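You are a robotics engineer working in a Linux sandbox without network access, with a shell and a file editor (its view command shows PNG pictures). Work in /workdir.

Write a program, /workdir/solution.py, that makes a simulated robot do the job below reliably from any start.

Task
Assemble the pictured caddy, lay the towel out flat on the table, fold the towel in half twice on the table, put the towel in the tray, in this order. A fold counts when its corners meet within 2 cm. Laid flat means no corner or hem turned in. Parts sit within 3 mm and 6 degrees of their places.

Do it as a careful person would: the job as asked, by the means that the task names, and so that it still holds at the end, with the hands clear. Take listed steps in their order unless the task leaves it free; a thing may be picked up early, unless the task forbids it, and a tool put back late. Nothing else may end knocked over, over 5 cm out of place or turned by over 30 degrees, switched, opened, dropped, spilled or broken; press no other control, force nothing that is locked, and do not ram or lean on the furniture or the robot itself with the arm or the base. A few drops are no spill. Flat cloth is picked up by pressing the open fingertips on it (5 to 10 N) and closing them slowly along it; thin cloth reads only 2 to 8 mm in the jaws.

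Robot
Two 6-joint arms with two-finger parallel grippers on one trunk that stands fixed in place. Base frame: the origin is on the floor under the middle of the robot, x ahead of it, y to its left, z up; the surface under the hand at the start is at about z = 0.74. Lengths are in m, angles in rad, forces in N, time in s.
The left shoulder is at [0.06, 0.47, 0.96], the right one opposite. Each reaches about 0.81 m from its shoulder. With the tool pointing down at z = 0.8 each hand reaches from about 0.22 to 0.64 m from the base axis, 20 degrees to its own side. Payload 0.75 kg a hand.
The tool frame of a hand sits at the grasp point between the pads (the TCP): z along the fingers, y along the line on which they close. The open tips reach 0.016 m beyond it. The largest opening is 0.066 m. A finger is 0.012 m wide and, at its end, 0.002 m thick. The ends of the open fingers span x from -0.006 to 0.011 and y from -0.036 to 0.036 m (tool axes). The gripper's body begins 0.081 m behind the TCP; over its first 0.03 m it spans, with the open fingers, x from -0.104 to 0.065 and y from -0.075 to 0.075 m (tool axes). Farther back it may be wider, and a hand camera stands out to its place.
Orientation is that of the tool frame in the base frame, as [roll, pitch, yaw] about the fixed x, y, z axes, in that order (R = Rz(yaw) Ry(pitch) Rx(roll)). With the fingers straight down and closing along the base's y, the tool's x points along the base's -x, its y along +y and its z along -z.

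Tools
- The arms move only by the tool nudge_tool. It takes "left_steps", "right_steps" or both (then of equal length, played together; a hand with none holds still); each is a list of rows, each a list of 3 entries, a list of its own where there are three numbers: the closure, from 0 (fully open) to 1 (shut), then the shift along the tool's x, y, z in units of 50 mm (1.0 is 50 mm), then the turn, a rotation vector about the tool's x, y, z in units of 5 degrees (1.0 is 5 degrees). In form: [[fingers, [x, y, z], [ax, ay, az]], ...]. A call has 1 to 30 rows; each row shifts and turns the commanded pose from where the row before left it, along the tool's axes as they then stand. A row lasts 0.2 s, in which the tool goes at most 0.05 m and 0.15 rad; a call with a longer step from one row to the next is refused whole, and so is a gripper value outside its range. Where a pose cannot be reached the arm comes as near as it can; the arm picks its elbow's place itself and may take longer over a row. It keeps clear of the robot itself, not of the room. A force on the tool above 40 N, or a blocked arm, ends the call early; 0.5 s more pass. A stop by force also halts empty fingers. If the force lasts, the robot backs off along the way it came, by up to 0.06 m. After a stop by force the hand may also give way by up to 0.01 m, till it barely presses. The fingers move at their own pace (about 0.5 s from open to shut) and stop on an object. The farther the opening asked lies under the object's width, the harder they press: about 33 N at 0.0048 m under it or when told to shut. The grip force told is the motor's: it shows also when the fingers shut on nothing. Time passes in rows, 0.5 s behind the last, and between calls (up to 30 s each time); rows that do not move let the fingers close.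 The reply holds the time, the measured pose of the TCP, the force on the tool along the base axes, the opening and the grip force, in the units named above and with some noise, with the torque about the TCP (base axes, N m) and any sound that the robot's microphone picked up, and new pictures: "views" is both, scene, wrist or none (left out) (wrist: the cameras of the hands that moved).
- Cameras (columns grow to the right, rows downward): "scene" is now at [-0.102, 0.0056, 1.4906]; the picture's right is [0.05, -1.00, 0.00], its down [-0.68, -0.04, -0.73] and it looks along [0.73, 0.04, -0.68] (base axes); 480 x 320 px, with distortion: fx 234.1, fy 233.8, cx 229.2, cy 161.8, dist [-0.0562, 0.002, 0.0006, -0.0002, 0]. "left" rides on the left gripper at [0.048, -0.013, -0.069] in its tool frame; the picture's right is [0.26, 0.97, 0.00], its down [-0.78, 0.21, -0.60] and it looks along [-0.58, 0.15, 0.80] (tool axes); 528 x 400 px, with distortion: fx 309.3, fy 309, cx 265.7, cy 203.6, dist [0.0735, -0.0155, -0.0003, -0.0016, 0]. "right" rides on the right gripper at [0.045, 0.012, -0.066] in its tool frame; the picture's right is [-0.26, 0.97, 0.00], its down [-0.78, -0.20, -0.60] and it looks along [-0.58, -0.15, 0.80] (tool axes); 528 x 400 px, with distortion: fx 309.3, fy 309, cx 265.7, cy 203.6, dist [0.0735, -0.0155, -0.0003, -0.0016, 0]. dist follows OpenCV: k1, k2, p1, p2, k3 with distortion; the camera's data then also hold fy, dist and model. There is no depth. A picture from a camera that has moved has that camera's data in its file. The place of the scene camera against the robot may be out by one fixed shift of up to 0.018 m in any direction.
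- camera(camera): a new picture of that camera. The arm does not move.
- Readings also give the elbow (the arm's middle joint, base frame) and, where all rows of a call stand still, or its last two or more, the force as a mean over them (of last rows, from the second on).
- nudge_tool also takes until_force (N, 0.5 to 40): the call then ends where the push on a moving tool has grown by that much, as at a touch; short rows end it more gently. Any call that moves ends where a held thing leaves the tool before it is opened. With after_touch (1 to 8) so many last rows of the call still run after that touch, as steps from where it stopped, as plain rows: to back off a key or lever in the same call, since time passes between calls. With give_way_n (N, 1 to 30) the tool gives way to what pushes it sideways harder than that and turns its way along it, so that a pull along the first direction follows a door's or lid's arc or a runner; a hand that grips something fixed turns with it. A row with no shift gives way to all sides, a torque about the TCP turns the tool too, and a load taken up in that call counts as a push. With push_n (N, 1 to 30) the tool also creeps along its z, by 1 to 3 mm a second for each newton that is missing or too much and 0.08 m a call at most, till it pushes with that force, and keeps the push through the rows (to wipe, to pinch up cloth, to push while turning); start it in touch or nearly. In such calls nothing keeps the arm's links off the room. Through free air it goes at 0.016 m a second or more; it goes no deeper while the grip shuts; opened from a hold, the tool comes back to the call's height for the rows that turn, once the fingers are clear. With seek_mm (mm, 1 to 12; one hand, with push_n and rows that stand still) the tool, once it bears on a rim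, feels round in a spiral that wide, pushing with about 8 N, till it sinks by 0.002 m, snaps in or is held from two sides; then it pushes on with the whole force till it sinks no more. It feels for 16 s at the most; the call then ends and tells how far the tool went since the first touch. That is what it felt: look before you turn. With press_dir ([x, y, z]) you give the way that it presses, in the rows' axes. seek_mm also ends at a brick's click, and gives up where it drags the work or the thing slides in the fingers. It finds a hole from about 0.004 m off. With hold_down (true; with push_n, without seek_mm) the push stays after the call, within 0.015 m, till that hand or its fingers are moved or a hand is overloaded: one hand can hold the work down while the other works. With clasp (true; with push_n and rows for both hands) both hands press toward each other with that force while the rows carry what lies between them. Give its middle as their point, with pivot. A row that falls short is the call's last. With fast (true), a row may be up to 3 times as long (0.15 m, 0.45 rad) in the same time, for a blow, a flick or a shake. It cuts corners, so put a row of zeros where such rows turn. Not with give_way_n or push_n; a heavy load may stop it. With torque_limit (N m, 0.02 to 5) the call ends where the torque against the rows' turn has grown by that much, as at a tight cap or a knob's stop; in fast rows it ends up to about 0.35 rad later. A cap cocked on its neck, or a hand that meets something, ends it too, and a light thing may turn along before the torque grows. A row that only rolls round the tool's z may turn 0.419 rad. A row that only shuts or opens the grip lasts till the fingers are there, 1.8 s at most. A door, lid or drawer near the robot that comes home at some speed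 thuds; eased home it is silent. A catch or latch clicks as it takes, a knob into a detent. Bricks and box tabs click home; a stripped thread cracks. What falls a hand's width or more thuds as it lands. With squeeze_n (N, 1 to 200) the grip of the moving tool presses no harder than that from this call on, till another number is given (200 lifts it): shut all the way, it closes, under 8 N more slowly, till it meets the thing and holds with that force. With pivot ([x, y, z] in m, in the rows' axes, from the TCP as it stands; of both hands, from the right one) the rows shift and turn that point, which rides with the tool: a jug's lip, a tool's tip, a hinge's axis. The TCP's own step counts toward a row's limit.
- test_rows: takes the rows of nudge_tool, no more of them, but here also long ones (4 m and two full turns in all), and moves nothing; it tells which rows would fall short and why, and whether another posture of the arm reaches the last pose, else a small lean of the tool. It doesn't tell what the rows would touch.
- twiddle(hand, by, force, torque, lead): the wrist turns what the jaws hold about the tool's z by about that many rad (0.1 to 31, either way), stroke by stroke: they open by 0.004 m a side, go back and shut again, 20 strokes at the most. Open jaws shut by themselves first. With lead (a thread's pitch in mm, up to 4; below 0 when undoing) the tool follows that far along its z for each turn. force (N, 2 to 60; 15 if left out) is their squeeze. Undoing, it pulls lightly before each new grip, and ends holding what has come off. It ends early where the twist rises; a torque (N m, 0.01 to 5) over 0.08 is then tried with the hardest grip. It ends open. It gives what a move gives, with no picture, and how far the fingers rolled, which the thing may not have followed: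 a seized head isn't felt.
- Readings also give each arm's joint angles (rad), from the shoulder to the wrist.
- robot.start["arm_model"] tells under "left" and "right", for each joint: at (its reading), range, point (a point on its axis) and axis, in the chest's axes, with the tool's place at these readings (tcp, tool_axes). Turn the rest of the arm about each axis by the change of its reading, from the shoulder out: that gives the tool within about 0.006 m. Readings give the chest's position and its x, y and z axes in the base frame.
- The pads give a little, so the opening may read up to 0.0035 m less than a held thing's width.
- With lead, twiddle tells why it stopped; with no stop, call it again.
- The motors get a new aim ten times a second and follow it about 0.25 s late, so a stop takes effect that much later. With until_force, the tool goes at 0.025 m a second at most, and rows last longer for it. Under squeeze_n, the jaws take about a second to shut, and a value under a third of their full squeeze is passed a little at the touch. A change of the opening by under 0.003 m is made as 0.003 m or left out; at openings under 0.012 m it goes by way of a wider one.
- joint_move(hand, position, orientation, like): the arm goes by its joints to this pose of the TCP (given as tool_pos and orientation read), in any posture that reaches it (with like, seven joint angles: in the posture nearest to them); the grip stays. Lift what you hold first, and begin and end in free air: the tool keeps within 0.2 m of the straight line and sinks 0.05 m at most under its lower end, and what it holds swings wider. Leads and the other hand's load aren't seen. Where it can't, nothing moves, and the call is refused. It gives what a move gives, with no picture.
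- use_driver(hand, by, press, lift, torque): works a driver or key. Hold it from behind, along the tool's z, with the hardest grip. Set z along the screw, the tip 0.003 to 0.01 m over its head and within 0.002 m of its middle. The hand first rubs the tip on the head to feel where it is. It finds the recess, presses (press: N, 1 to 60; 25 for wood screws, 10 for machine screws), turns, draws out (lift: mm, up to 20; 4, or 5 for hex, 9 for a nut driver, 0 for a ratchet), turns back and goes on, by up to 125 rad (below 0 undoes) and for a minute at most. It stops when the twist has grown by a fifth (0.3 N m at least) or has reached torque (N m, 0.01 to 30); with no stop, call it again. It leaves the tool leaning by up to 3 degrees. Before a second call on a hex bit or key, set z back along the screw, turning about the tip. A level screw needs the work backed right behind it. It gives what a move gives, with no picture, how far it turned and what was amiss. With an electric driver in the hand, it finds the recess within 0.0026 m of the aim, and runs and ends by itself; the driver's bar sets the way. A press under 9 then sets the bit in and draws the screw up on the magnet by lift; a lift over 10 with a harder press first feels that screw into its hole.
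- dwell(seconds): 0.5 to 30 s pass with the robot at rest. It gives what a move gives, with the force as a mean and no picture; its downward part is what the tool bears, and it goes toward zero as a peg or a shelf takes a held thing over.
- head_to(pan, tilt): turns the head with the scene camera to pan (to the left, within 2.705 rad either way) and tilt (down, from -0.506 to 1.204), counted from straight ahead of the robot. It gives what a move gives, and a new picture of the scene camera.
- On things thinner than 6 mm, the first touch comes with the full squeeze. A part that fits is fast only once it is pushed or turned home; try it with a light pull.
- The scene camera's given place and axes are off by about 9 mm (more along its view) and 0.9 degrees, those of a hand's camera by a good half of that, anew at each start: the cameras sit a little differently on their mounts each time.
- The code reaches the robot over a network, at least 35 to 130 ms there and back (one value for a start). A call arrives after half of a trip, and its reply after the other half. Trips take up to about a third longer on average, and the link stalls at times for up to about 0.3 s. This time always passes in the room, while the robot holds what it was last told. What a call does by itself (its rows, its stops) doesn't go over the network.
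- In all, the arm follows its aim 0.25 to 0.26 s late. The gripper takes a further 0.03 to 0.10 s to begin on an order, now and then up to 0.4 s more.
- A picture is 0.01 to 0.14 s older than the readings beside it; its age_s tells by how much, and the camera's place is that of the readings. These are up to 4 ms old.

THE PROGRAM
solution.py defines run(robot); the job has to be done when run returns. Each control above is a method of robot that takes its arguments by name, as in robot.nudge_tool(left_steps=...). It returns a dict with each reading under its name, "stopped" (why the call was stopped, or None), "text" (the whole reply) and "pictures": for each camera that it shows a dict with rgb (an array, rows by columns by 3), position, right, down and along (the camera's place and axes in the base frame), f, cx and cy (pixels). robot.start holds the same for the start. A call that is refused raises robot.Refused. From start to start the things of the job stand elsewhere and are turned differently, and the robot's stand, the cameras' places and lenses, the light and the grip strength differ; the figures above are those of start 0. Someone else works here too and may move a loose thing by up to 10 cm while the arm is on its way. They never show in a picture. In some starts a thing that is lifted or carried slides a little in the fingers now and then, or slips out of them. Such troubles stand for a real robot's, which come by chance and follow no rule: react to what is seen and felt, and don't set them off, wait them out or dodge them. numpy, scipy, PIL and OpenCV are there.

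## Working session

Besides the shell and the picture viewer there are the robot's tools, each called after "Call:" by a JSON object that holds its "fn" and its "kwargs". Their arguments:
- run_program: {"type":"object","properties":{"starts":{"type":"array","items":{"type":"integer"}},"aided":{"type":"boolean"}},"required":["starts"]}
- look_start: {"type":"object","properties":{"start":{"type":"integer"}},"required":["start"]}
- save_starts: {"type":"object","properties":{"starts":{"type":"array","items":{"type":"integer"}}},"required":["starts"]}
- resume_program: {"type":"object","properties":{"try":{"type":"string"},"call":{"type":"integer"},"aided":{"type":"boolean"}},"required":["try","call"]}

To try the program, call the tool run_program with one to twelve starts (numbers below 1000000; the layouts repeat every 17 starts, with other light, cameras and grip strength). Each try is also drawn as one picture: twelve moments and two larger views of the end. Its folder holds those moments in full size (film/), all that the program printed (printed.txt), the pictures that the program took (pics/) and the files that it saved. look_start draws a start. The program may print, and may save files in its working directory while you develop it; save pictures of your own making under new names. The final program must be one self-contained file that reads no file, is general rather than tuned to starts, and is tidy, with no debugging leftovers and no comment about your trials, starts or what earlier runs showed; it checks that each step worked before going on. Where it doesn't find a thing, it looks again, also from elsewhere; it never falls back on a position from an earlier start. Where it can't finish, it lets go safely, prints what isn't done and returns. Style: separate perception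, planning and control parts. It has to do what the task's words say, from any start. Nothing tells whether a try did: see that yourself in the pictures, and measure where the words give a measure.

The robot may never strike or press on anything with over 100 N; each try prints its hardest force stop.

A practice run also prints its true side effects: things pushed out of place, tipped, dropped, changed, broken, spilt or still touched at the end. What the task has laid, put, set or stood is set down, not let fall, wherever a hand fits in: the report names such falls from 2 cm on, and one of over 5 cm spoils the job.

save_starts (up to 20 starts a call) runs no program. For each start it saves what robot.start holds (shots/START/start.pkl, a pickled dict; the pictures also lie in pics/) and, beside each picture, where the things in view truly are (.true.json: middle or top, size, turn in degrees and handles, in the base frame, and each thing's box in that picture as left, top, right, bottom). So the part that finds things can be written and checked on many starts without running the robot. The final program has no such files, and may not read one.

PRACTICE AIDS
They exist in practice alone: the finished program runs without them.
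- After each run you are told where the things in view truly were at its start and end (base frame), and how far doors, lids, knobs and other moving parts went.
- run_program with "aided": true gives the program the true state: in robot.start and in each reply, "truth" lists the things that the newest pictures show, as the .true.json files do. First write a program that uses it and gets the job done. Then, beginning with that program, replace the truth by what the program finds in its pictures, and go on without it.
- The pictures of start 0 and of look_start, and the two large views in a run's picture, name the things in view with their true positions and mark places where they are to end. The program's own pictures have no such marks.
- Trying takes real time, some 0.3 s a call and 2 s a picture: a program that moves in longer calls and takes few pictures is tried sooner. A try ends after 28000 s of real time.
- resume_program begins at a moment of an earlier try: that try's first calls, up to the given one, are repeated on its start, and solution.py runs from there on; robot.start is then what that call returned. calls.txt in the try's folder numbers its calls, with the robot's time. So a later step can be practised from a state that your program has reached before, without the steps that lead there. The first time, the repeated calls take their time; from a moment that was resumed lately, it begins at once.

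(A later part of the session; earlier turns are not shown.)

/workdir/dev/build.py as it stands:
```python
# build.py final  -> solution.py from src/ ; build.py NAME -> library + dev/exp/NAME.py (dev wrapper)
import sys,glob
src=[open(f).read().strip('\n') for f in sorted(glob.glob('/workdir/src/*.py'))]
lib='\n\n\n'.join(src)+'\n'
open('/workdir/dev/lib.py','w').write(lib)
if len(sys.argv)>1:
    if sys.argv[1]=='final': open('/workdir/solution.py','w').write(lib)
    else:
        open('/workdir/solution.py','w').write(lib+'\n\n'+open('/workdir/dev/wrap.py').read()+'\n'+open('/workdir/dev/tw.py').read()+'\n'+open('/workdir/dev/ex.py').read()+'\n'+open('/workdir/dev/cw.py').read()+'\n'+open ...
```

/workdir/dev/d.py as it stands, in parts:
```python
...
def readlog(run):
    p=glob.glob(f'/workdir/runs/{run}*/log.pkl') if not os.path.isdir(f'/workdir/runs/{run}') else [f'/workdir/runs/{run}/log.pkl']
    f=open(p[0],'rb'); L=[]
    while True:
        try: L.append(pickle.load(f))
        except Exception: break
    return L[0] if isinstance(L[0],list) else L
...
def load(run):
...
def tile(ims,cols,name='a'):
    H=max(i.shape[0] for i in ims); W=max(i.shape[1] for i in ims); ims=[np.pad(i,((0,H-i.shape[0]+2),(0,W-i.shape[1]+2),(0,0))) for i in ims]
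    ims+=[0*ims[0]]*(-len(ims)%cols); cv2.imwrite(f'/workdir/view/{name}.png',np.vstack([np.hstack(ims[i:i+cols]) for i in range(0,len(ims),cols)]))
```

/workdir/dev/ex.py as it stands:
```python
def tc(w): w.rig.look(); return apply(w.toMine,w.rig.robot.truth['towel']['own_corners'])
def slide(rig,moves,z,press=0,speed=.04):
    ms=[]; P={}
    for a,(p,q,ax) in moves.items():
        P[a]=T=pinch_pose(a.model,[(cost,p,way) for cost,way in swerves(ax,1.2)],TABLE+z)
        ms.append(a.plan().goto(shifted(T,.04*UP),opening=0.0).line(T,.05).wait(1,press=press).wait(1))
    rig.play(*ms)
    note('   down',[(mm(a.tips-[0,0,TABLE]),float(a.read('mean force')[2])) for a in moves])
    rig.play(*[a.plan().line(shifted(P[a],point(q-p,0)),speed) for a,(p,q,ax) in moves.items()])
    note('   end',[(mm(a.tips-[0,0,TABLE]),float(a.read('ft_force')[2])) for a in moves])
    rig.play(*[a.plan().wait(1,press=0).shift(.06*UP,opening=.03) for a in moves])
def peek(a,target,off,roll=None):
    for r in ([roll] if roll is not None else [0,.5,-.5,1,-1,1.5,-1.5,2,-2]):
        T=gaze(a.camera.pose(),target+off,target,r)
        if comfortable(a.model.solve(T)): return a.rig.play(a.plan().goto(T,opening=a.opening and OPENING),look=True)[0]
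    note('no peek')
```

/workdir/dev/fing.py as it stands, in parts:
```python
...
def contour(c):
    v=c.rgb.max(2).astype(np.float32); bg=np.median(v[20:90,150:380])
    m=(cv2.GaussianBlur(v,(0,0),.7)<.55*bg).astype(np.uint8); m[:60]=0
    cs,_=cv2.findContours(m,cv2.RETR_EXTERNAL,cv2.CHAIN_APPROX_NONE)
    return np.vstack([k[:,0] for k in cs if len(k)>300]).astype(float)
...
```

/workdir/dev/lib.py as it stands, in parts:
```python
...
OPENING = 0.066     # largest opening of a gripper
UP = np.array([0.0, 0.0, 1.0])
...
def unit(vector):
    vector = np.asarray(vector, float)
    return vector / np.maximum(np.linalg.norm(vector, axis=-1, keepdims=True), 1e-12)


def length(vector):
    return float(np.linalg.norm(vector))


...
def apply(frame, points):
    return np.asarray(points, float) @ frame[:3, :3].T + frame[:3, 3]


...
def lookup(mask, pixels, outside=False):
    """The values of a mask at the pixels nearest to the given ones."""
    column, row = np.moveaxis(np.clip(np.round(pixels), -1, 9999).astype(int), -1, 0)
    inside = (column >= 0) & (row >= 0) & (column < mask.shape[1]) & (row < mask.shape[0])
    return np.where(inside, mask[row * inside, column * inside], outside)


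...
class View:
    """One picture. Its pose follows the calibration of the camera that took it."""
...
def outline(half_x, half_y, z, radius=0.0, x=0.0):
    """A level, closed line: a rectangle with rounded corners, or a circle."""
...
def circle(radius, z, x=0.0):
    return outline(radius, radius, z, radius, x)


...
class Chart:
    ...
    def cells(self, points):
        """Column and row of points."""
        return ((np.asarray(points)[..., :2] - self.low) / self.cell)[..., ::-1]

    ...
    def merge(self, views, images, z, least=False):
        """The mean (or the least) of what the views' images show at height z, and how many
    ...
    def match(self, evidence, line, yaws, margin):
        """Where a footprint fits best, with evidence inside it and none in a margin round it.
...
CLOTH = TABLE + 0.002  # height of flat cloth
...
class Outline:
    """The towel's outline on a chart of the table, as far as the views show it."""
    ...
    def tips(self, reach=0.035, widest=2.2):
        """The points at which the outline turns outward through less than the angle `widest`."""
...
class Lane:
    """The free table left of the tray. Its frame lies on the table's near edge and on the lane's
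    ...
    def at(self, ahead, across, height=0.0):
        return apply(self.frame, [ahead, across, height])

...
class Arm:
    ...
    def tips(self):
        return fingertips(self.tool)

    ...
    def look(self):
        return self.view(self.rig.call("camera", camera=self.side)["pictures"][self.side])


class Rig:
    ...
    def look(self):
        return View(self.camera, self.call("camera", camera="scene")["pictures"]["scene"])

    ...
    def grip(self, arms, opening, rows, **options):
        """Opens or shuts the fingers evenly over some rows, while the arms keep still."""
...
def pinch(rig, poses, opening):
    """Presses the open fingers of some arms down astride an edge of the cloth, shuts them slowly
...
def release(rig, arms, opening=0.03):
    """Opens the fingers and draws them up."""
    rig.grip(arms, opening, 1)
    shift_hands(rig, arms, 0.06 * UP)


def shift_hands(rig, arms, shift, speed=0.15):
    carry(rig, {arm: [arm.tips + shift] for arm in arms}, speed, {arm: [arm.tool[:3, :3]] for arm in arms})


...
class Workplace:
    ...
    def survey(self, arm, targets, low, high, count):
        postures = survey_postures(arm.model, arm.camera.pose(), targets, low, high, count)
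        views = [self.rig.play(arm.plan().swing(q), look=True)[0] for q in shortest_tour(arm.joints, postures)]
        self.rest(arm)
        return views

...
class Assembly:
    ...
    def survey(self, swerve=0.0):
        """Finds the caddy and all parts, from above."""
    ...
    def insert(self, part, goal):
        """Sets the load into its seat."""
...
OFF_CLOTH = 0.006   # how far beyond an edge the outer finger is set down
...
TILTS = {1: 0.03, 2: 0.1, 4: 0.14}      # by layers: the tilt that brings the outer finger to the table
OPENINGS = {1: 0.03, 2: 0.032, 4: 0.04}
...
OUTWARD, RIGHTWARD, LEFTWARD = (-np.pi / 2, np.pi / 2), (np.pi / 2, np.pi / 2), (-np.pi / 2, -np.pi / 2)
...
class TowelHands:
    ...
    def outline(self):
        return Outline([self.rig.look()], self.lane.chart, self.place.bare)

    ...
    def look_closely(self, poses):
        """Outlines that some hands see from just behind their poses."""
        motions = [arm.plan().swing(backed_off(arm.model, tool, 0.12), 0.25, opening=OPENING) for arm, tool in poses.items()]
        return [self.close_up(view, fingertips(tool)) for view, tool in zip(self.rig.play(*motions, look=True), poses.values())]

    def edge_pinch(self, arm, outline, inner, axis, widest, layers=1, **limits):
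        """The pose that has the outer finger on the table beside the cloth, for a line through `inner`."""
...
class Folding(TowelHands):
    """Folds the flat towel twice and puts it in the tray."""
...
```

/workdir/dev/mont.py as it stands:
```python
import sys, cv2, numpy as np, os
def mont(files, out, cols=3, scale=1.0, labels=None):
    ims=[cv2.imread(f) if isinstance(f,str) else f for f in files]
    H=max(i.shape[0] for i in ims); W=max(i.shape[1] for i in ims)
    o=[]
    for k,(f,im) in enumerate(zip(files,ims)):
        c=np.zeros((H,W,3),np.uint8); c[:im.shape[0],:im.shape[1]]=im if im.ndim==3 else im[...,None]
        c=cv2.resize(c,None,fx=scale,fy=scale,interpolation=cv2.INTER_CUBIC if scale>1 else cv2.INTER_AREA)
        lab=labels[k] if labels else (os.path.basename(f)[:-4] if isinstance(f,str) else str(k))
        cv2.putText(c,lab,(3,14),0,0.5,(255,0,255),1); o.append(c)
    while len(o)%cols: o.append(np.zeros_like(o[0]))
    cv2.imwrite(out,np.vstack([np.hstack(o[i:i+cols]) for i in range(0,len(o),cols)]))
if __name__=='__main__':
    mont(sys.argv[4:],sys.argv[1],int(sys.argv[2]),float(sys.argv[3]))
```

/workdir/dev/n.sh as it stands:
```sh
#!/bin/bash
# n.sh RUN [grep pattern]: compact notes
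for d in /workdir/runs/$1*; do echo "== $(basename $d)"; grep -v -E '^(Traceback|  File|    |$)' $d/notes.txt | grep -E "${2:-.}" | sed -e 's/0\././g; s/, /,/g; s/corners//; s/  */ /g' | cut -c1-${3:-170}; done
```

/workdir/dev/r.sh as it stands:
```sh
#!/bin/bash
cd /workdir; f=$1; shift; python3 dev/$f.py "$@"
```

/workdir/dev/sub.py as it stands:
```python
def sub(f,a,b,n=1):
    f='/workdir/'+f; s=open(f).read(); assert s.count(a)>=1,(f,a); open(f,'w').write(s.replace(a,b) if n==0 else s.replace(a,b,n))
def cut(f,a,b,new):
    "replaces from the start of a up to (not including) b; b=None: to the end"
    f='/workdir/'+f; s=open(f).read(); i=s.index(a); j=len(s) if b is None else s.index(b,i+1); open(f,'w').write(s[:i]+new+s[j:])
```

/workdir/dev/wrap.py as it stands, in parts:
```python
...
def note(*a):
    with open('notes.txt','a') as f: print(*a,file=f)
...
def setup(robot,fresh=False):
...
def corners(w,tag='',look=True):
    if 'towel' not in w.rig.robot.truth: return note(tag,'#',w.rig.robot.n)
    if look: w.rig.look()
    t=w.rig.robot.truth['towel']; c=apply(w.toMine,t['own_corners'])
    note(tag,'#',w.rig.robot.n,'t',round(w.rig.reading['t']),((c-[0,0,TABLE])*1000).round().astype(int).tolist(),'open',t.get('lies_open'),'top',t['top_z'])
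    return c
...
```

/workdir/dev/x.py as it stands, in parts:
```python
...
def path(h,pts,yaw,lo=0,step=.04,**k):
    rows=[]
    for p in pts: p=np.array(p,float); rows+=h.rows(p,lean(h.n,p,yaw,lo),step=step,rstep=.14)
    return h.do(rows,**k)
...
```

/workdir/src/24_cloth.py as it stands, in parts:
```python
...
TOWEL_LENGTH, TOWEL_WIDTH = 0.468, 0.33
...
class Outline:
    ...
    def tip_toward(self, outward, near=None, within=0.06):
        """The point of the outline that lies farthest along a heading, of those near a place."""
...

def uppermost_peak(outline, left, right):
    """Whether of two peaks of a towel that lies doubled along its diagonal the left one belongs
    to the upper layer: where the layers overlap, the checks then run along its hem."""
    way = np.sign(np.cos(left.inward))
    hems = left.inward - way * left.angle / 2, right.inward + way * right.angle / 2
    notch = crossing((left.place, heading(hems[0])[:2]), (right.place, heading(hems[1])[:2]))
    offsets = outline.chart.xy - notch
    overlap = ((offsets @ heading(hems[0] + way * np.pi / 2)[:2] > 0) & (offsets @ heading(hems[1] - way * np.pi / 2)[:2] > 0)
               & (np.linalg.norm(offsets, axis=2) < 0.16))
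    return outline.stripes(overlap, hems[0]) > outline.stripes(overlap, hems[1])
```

```bash
cd /workdir; cat > dev/t53.py <<'E'
from d import *
ims=[]
for run,k in (('026_start0',100),('026_start3',94),('026_start5',132),('026_start16',58),('026_start1',42),('026_start2',86)):
    rig,V,T=load(run); w=rig.w; lane=Lane(w.near_edge,w.left_edge,w.tray); L=readlog(run)
    i=next(i for i in range(k,-1,-1) if 'scene' in L[i][2].get('pictures',{})); v=View(rig.camera,L[i][2]['pictures']['scene'])
    o=Outline([v],lane.chart,w.bare)
    im=np.uint8(np.dstack([lane.chart.merge([v],[np.float32(v.rgb[...,c])],CLOTH)[0] for c in (2,1,0)]).clip(0,255)).copy()
    for p,s in zip(lane.chart.cells(o.contour),o.sure): im[int(p[1]),int(p[0])]=(0,255,0) if s else (255,0,255)
    for t in o.tips(.045): cv2.circle(im,tuple(lane.chart.cells(t.place).astype(int)),4,(255,0,0),1)
    ims.append(im)
tile(ims,3)
E
dev/r.sh t53; sed -n '/^class Chart/,/^def /p' src/*.py | head -50
```

```text
class Chart:
    """A map of a part of the table, seen from straight above."""

    def __init__(self, low, high, cell):
        self.low, self.cell = np.array(low[:2], float), cell
        xs, ys = (np.arange(a, b, cell) for a, b in zip(low[:2], high[:2]))
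        self.xy = np.stack(np.meshgrid(xs, ys, indexing="ij"), -1)
        self.shape = self.xy.shape[:2]

    def cells(self, points):
        """Column and row of points."""
        return ((np.asarray(points)[..., :2] - self.low) / self.cell)[..., ::-1]

    def places(self, cells):
        return np.asarray(cells, float)[..., ::-1] * self.cell + self.low

    def pixels(self, view, z):
        return view.project(np.dstack([self.xy, np.full(self.shape, z)]))

    def merge(self, views, images, z, least=False):
        """The mean (or the least) of what the views' images show at height z, and how many
        views show it."""
        pixels = [self.pixels(view, z) for view in views]
        seen = np.array([lookup(view.clear, own) for view, own in zip(views, pixels)])
        values = np.array([sample(image.astype(np.float32), own) for image, own in zip(images, pixels)])
        count = np.float32(seen.sum(0))
        if least:
            return values.min(0, where=seen, initial=1e6) * (count > 0), count
        return (values * seen).sum(0) / np.maximum(count, 1), count

    def match(self, evidence, line, yaws, margin):
        """Where a footprint fits best, with evidence inside it and none in a margin round it.
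        Returns the score (1 at best), the place and the yaw."""
        half = int((np.linalg.norm(line[:, :2], axis=1).max() + margin) / self.cell) + 2
        best = (-np.inf, None, None)
        for yaw in yaws:
            inside = np.zeros((2 * half + 1,) * 2, np.uint8)
            fill_hull(inside, (line @ rot_z(yaw).T)[:, 1::-1] / self.cell + half)
            rim = grown(inside, round(margin / self.cell)) & (inside == 0)
            template = np.float32(inside / inside.sum() - rim / rim.sum()) / 2
            scores = cv2.filter2D(np.float32(evidence), -1, template, borderType=cv2.BORDER_CONSTANT)
            _, score, _, cell = cv2.minMaxLoc(scores)
            if score > best[0]:
                best = (score, self.places(cell), yaw)
        return best


def whiteness(view):
```

View /workdir/view/a.png

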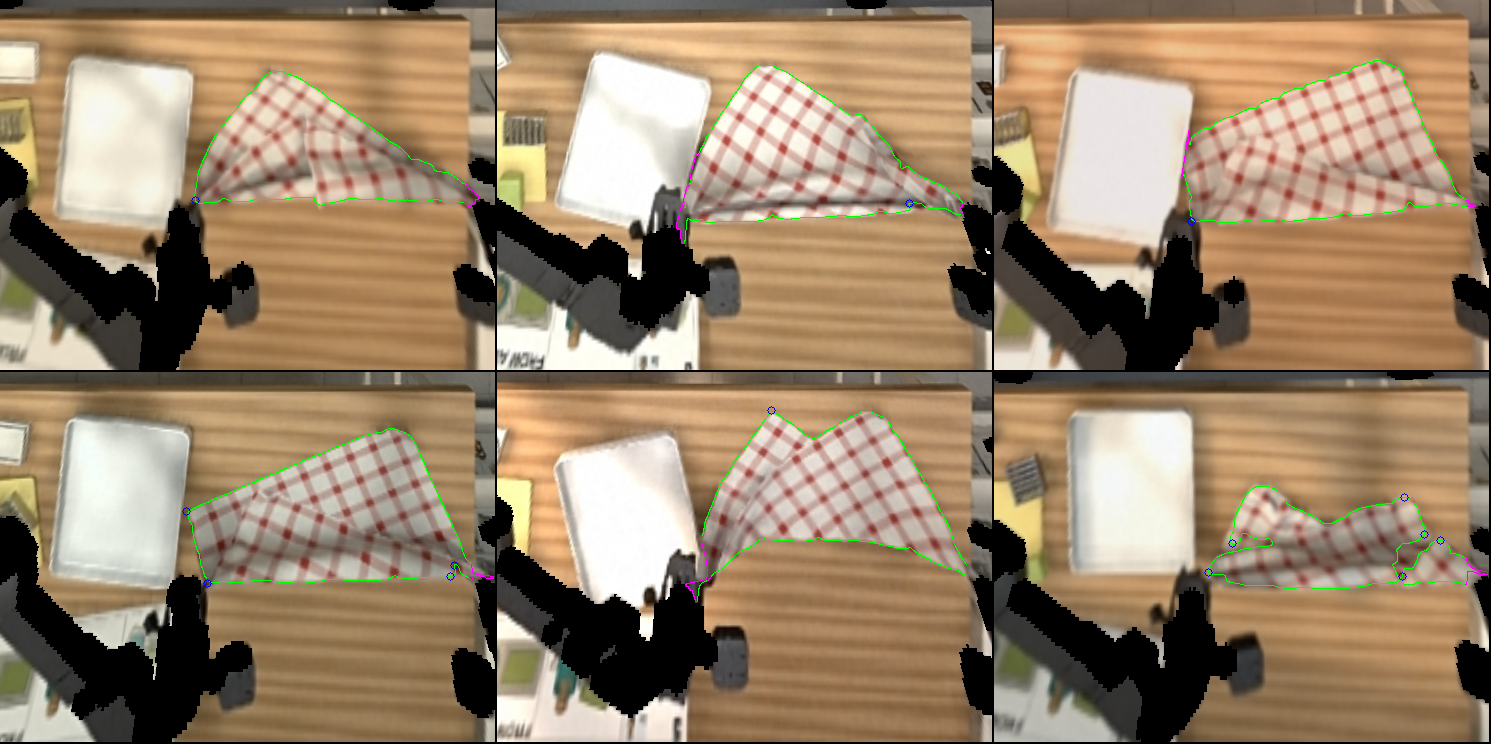

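```bash
cd /workdir; cat > dev/t54.py <<'E'
from d import *
run,k='026_start0',100
rig,V,T=load(run); w=rig.w; lane=Lane(w.near_edge,w.left_edge,w.tray); L=readlog(run)
i=next(i for i in range(k,-1,-1) if 'scene' in L[i][2].get('pictures',{})); v=View(rig.camera,L[i][2]['pictures']['scene'])
self=Outline([v],lane.chart,w.bare); reach=.045
count, steps = len(self.contour), round(reach / self.STEP)
ahead, behind = (unit(np.roll(self.contour, way * steps * 2 // 3, 0) - self.contour) for way in (-1, 1))
angles = np.arccos(np.clip((ahead * behind).sum(1), -1, 1))
convex = lookup(self.mask, self.chart.cells(self.contour + unit(ahead + behind) * reach / 4))
j=self.contour[:,0].argmin(); r=np.arange(j-10,j+10)%count; print(j,count,angles[r],convex[r],self.sure[r]); angles[~convex]=np.pi
print(minimum_filter1d(angles, steps, mode="wrap")[r], minimum_filter1d(self.sure, steps, mode="wrap")[r])
E
dev/r.sh t54; grep -n -A6 '^def lookup\|^def unit' src/*.py
```

```text
1414 1424 [2.635 2.602 2.57  2.548 2.526 2.514 2.502 2.49  2.478 2.467 2.455 2.437 2.42  2.397 2.375 2.357 2.34  2.33  2.321 2.321] [ True  True  True  True  True  True  True  True  True  True  True  True  True  True  True  True  True  True  True  True] [ True  True  True  True  True  True  True  True  True  True  True  True  True  True  True  True  True  True  True  True]
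[2.319 2.319 2.319 2.319 2.319 2.319 2.319 2.319 2.319 2.319 2.319 2.319 2.319 2.319 2.319 2.319 2.319 2.319 2.319 2.319] [ True  True  True  True  True  True  True  True  True  True  True  True  True  True  True  True  True  True  True  True]
src/10_geometry.py:5:def unit(vector):
src/10_geometry.py-6-    vector = np.asarray(vector, float)
src/10_geometry.py-7-    return vector / np.maximum(np.linalg.norm(vector, axis=-1, keepdims=True), 1e-12)
src/10_geometry.py-8-
src/10_geometry.py-9-
src/10_geometry.py-10-def length(vector):
src/10_geometry.py-11-    return float(np.linalg.norm(vector))
--
src/20_fit.py:22:def lookup(mask, pixels, outside=False):
src/20_fit.py-23-    """The values of a mask at the pixels nearest to the given ones."""
src/20_fit.py-24-    column, row = np.moveaxis(np.clip(np.round(pixels), -1, 9999).astype(int), -1, 0)
src/20_fit.py-25-    inside = (column >= 0) & (row >= 0) & (column < mask.shape[1]) & (row < mask.shape[0])
src/20_fit.py-26-    return np.where(inside, mask[row * inside, column * inside], outside)
src/20_fit.py-27-
src/20_fit.py-28-
```

```bash
cd /workdir; dev/n.sh 026_start8 'pinch|survey' 150;  dev/n.sh 026_start1 'pinch|survey' 150 | head -22; dev/n.sh 02[5] 'pinch' 120 | awk '{print $4,$(NF-3),$NF}' | tr '\n' ';' | cut -c1-1500
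```

```text
== 026_start8
survey # 5 t 8 [[532,237,1],[404,290,34],[468,363,7],[689,433,1]] open .28 top .8
 pinch # 17 l at [671,435] axis 38 lean 20 w .002 corner 3 [4,-11,0]
 pinch # 28 r at [326,107] axis -156 lean 29 w .0 corner 1 [-10,2,3]
 pinch # 35 r at [316,111] axis -147 lean 23 w .002 corner 1 [4,-5,3]
 pinch # 49 l at [363,330] axis 0 lean 1 w .0 corner 2 [-9,0,-11]
 pinch # 55 l at [357,327] axis -27 lean 1 w .0017 corner 2 [-1,-2,12]
survey # 62 t 152 [[359,-1,1],[482,46,37],[471,487,36],[286,457,16]] open .66 top .783
 pinch # 68 l at [297,453] axis 8 lean 1 w .002 corner 3 [-2,-7,20]
 pinch # 68 r at [367,17] axis -172 lean 3 w .0017 corner 0 [0,-8,5]
survey # 76 t 193 [[290,34,1],[615,53,13],[603,517,1],[281,491,19]] open .99 top .759
 pinch # 85 l at [294,486] axis 1 lean 1 w .002 corner 3 [-3,-2,24]
 pinch # 85 r at [302,47] axis -179 lean 1 w .002 corner 0 [0,-7,3]
survey # 97 t 237 [[472,49,4],[474,49,12],[471,512,1],[469,499,3]] open .51 top .757
survey # 108 t 270 [[303,45,4],[304,40,11],[759,138,1],[749,135,3]] open .46 top .781
 pinch # 115 l at [302,190] axis -172 lean 9 w .0027 corner 0 [7,-143,9]
 pinch # 115 r at [313,51] axis -172 lean 32 w .0017 corner 1 [0,-6,8]
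== 026_start1
survey # 5 t 7 [[542,239,5],[424,239,1],[560,284,41],[677,394,1]] open .25 top .801
 pinch # 16 l at [575,451] axis 126 lean 1 w .002 corner 3 [103,-34,-9]
 pinch # 29 l at [459,169] axis -19 lean 1 w .0016 corner 0 [2,4,16]
 pinch # 39 r at [368,63] axis 168 lean 14 w .002 corner 2 [0,-3,12]
 pinch # 53 r at [348,138] axis -171 lean 37 w .002 corner 3 [1,0,-2]
survey # 60 t 151 [[543,494,13],[471,224,27],[381,-13,1],[563,42,9]] open .39 top .767
 pinch # 73 l at [603,36] axis 68 lean 40 w .002 corner 3 [-40,18,1]
 pinch # 84 r at [339,139] axis -163 lean 37 w .002 corner 1 [8,-16,28]
 pinch # 97 r at [378,144] axis 175 lean 37 w .002 corner 0 [1,-2,-2]
survey # 104 t 272 [[527,42,1],[347,72,1],[453,533,1],[534,490,12]] open .64 top .79
 pinch # 112 l at [458,520] axis -13 lean 1 w .0023 corner 2 [4,18,2]
 pinch # 112 r at [325,84] axis 167 lean 14 w .0 corner 1 [34,-4,-10]
 pinch # 119 r at [356,93] axis 167 lean 20 w .002 corner 1 [0,-1,6]
survey # 127 t 335 [[670,40,8],[339,42,8],[327,498,8],[644,508,1]] open .96 top .758
 pinch # 134 l at [344,480] axis 2 lean 1 w .0023 corner 2 [-1,18,12]
 pinch # 134 r at [343,45] axis -178 lean 6 w .002 corner 1 [1,0,16]
survey # 146 t 378 [[529,42,9],[513,44,4],[514,498,11],[504,510,1]] open .51 top .759
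survey # 157 t 409 [[342,36,7],[341,54,3],[790,156,12],[789,167,1]] open .44 top .781
 pinch # 165 l at [348,192] axis -176 lean 6 w .0016 corner 1 [-13,-125,-13]
 pinch # 165 r at [355,55] axis -176 lean 32 w .0031 corner 0 [1,4,5]
== 026_start16awk: cmd. line:1: (FILENAME=- FNR=1) fatal: attempt to access field -1
```

```bash
cd /workdir
cat > dev/exp/p2.py <<'E'
@guarded
def run(robot):
    global OFF_CLOTH
    rig,w=setup(robot); F=Folding(w); L,R=F.arms; lane=F.lane
    o=F.survey(); 
    for k,(op,tilt,off) in enumerate(((.03,.03,.006),(.018,.05,.005),(.03,.25,.006),(.045,.02,.006))):
        OPENINGS[1],TILTS[1],OFF_CLOTH=op,tilt,off
        spots={L:lane.at(.055,.28+.045*k),R:lane.at(.055,.04+.045*k)}; os_=dict.fromkeys(F.arms,o)
        g=lambda a:F.edge_pinch(a,os_[a],spots[a][:2],lane.yaw,.3,1,like=OUTWARD[a is R])
        os_.update(zip(F.arms,F.look_closely({a:g(a) for a in F.arms}))); P={a:g(a) for a in F.arms}
        pinch(rig,P,op); L.look(); R.look(); note('V',k,op,tilt,L.width,R.width)
        shift_hands(rig,F.arms,-.008*UP,.05); release(rig,F.arms); F.look_closely(P)
        rig.grip(F.arms,OPENING,1)
E
python3 dev/build.py p2
```

```text
(no output)
```

Call:
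{"fn": "resume_program", "kwargs": {"try": "026_start8", "call": 76, "aided": true}}

```text
start 8: the program ran to its end; ended at 240 s after 33 calls; force stops 0; side effects: none; picture: runs/047_start8/film.png
truly, at the start (base frame, m): sink caddy middle [0.325, -0.493, 0.751], turned -61.0 degrees; soap grid middle [0.505, -0.4, 0.758], turned -91.0 degrees; brush cup middle [0.461, -0.481, 0.773], turned -91.0 degrees; olive soap middle [0.598, -0.413, 0.76], turned -176.0 degrees; pot brush middle [0.555, -0.483, 0.79], turned -91.0 degrees; towel middle [0.501, 0.326, 0.759], its own corners [[0.527, 0.235, 0.741], [0.399, 0.288, 0.774], [0.463, 0.361, 0.747], [0.683, 0.432, 0.741]], 28% lying open; table top [0.645, -0.36, 0.74], turned 90.0 degrees; towel tray top [0.476, -0.14, 0.744], turned -80.0 degrees; tray middle [0.476, -0.14, 0.754], turned -80.0 degrees; yellow soap board middle [0.509, -0.424, 0.744], turned -91.0 degrees
truly, at the end (base frame, m): sink caddy middle [0.325, -0.493, 0.751], turned -61.0 degrees; olive soap middle [0.598, -0.413, 0.76], turned -176.0 degrees; towel middle [0.434, 0.272, 0.742], its own corners [[0.275, 0.039, 0.741], [0.602, 0.056, 0.753], [0.579, 0.518, 0.741], [0.256, 0.462, 0.76]], 96% lying open; table top [0.645, -0.36, 0.74], turned 90.0 degrees; tray middle [0.476, -0.14, 0.754], turned -80.0 degrees
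EXC Failure('a place on the towel is out of reach')
```

```bash
cd /workdir; dev/n.sh 047 . 200; dev/r.sh t48 047 0 40 4 .75
```

```text
== 047_start8
survey # 2 t 193 [[290,34,1],[615,53,13],[603,517,1],[281,491,19]] open .99 top .759
 pinch # 11 l at [292,314] axis 0 lean 2 w .002 corner 3 [-40,144,7] [] moved [1,12]
 pinch # 11 r at [292,74] axis 180 lean 6 w .0 corner 0 [-18,-28,-7] [] moved [3,-7]
V 0 .03 .03 .002 .0
 pinch # 26 l at [280,359] axis 0 lean 3 w .0 corner 3 [-24,102,5] [] moved [1,6]
 pinch # 26 r at [283,119] axis 180 lean 17 w .0 corner 0 [-6,-78,-11] [] moved [-3,-3]
V 1 .018 .05 .0 .0
<run_path>.Failure: a place on the towel is out of reach
wall 121 cpu 2
```

View /workdir/view/a.png

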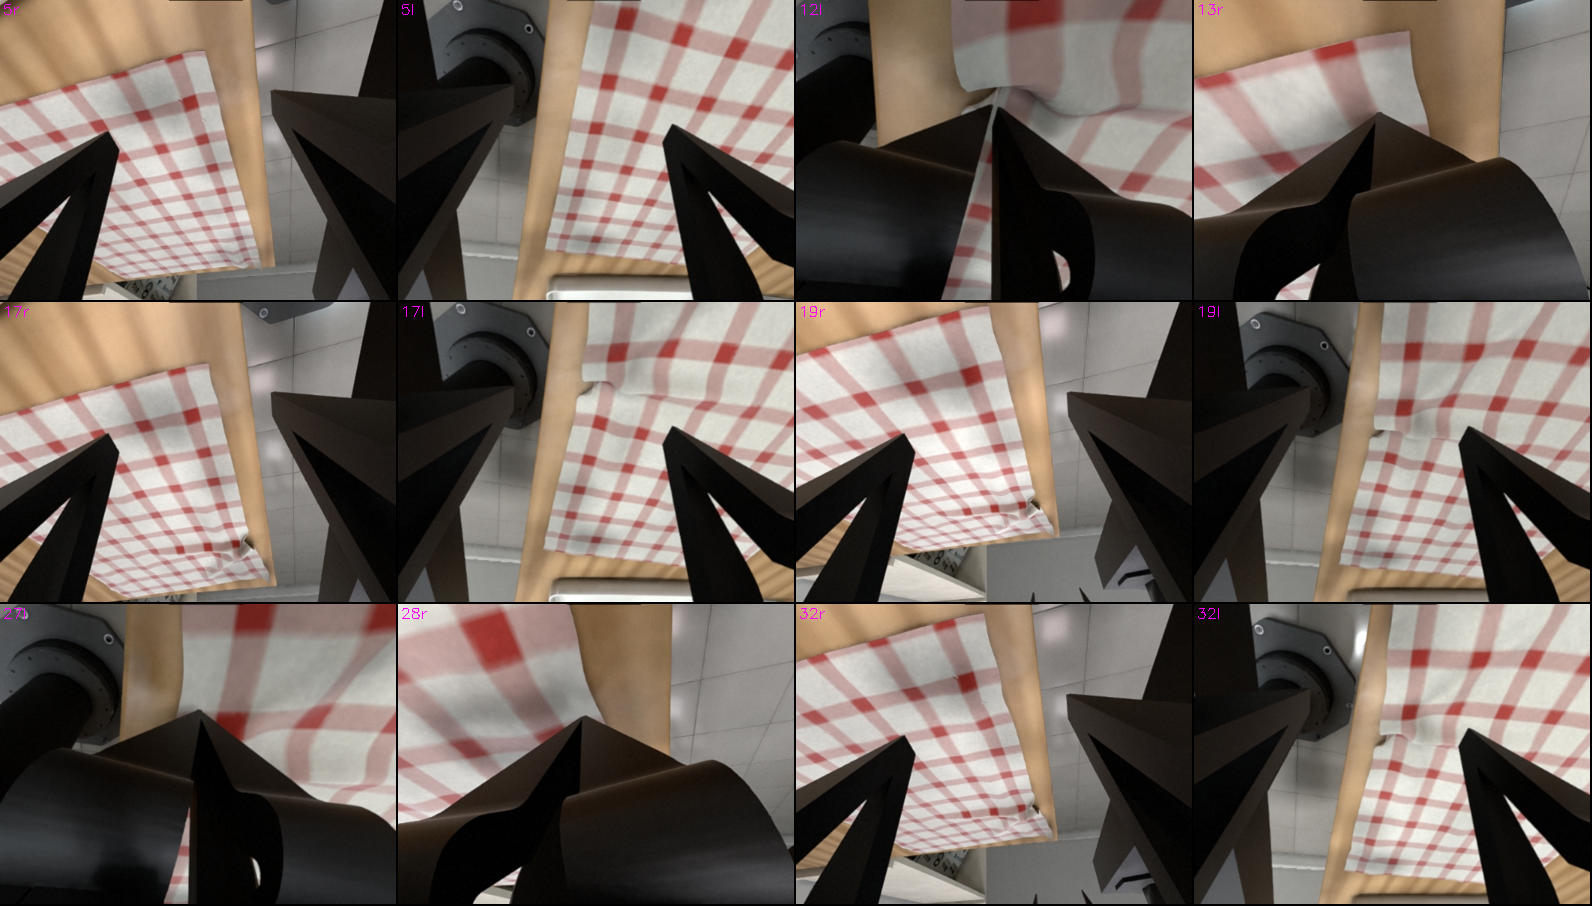

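```bash
cd /workdir
python3 - <<'E'
import sys; sys.path.insert(0,'dev')
from sub import *
f='src/24_cloth.py'
sub(f,'def uppermost_peak','''class Hem:
    """The near side of a towel that is spread out somehow: its left and right corner, and how far
    it strays from a straight line between them."""

    def __init__(self, outline, yaw):
        self.tips = [outline.tip_toward(yaw + side * 2.4) for side in (1, -1)]
        self.corners = np.array([tip.place for tip in self.tips])
        self.length = length(self.corners[0] - self.corners[1])
        across = unit(self.corners[0] - self.corners[1])
        stations, depths = ((outline.contour - self.corners[1]) @ way for way in (across, [across[1], -across[0]]))
        samples = np.arange(0.015, max(self.length - 0.01, 0.06), 0.01)
        edge = [depths.min(where=np.abs(stations - station) < 0.005, initial=0.5) for station in samples]
        self.waviness = float(np.ptp(edge - np.polyval(np.polyfit(samples, edge, 2), samples)))

    @property
    def neat(self):
        return (abs(self.length - TOWEL_LENGTH) < 0.03 and self.waviness < 0.01
                and all(abs(tip.angle - np.pi / 2) < 0.45 for tip in self.tips))


def uppermost_peak''')
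E
python3 dev/build.py; cat > dev/t55.py <<'E'
from d import *
import re
for run in [d.split('/')[-1] for d in sorted(glob.glob(f'/workdir/runs/{sys.argv[1]}_*'))]:
    rig,V,T=load(run); w=rig.w; lane=Lane(w.near_edge,w.left_edge,w.tray); L=readlog(run); last=0
    for line in open(f'/workdir/runs/{run}/notes.txt'):
        if not (m:=re.match(r'survey # (\d+)',line)): continue
        i=int(m[1]); o=Outline([View(rig.camera,L[i][2]['pictures']['scene'])],lane.chart,w.bare); h=Hem(o,lane.yaw); c=apply(w.toMine,[t for t in L[i][2]['truth'] if t['name']=='towel'][0]['own_corners'])
        if o.area>.05 and h.length>.3 and i-last>5: print(run[9:],i,'area %.2f'%(o.area/.468/.33),'len',round(h.length*1000),'wav',round(h.waviness*1000),[(round(np.degrees(t.angle)),round(t.bluntness*1000),round(np.linalg.norm(c[:,:2]-t.place,axis=1).min()*1000)) for t in h.tips],h.neat)
        last=i
E
dev/r.sh t55 026
```

```text
0 47 area 0.76 len 452 wav 6 [(2, 38, 42), (96, 5, 8)] False
1 60 area 0.41 len 518 wav 18 [(67, 12, 14), (41, 18, 5)] False
1 104 area 0.70 len 470 wav 6 [(99, 5, 5), (90, 5, 6)] True
1 127 area 0.99 len 456 wav 7 [(85, 3, 0), (98, 5, 0)] True
1 146 area 0.51 len 473 wav 5 [(78, 8, 146), (89, 7, 145)] True
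16 34 area 0.39 len 453 wav 15 [(90, 4, 1), (113, 1, 6)] False
16 119 area 0.74 len 478 wav 4 [(95, 4, 10), (90, 4, 3)] True
2 177 area 0.53 len 423 wav 10 [(131, 6, 27), (75, 10, 19)] False
2 205 area 0.75 len 463 wav 21 [(92, 6, 3), (86, 8, 27)] False
2 229 area 0.95 len 464 wav 23 [(92, 5, 7), (102, 5, 32)] False
3 46 area 0.82 len 462 wav 6 [(90, 1, 7), (97, 3, 5)] True
4 47 area 0.74 len 456 wav 20 [(106, 6, 6), (114, 4, 31)] False
4 62 area 0.90 len 455 wav 18 [(95, 3, 2), (73, 9, 6)] False
4 77 area 0.92 len 471 wav 10 [(86, 5, 7), (110, 6, 17)] False
4 92 area 0.94 len 468 wav 14 [(95, 3, 3), (103, 6, 11)] False
4 108 area 0.93 len 476 wav 10 [(87, 5, 6), (106, 4, 18)] True
5 56 area 0.74 len 436 wav 13 [(142, 4, 17), (91, 5, 4)] False
5 68 area 0.85 len 512 wav 27 [(117, 6, 64), (71, 10, 12)] False
5 81 area 0.97 len 467 wav 13 [(69, 10, 6), (97, 5, 17)] False
5 94 area 0.98 len 470 wav 14 [(77, 8, 4), (114, 4, 10)] False
5 108 area 0.98 len 464 wav 14 [(82, 7, 2), (114, 4, 4)] False
8 62 area 0.70 len 470 wav 4 [(110, 6, 10), (87, 4, 2)] True
8 76 area 1.02 len 471 wav 4 [(109, 4, 19), (83, 6, 4)] True
8 97 area 0.52 len 481 wav 3 [(81, 8, 161), (88, 6, 155)] True
```

```bash
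cd /workdir; sed -i "s/for run,k in .*:/for run,k in (('026_start0',47),('026_start5',68),('026_start8',76)):/" dev/t53.py; sed -i 's/ims.append(im)/ims.append(cv2.resize(im[:260,200:],None,fx=2,fy=2,interpolation=cv2.INTER_NEAREST))/' dev/t53.py; dev/r.sh t53
```

```text
(no output)
```

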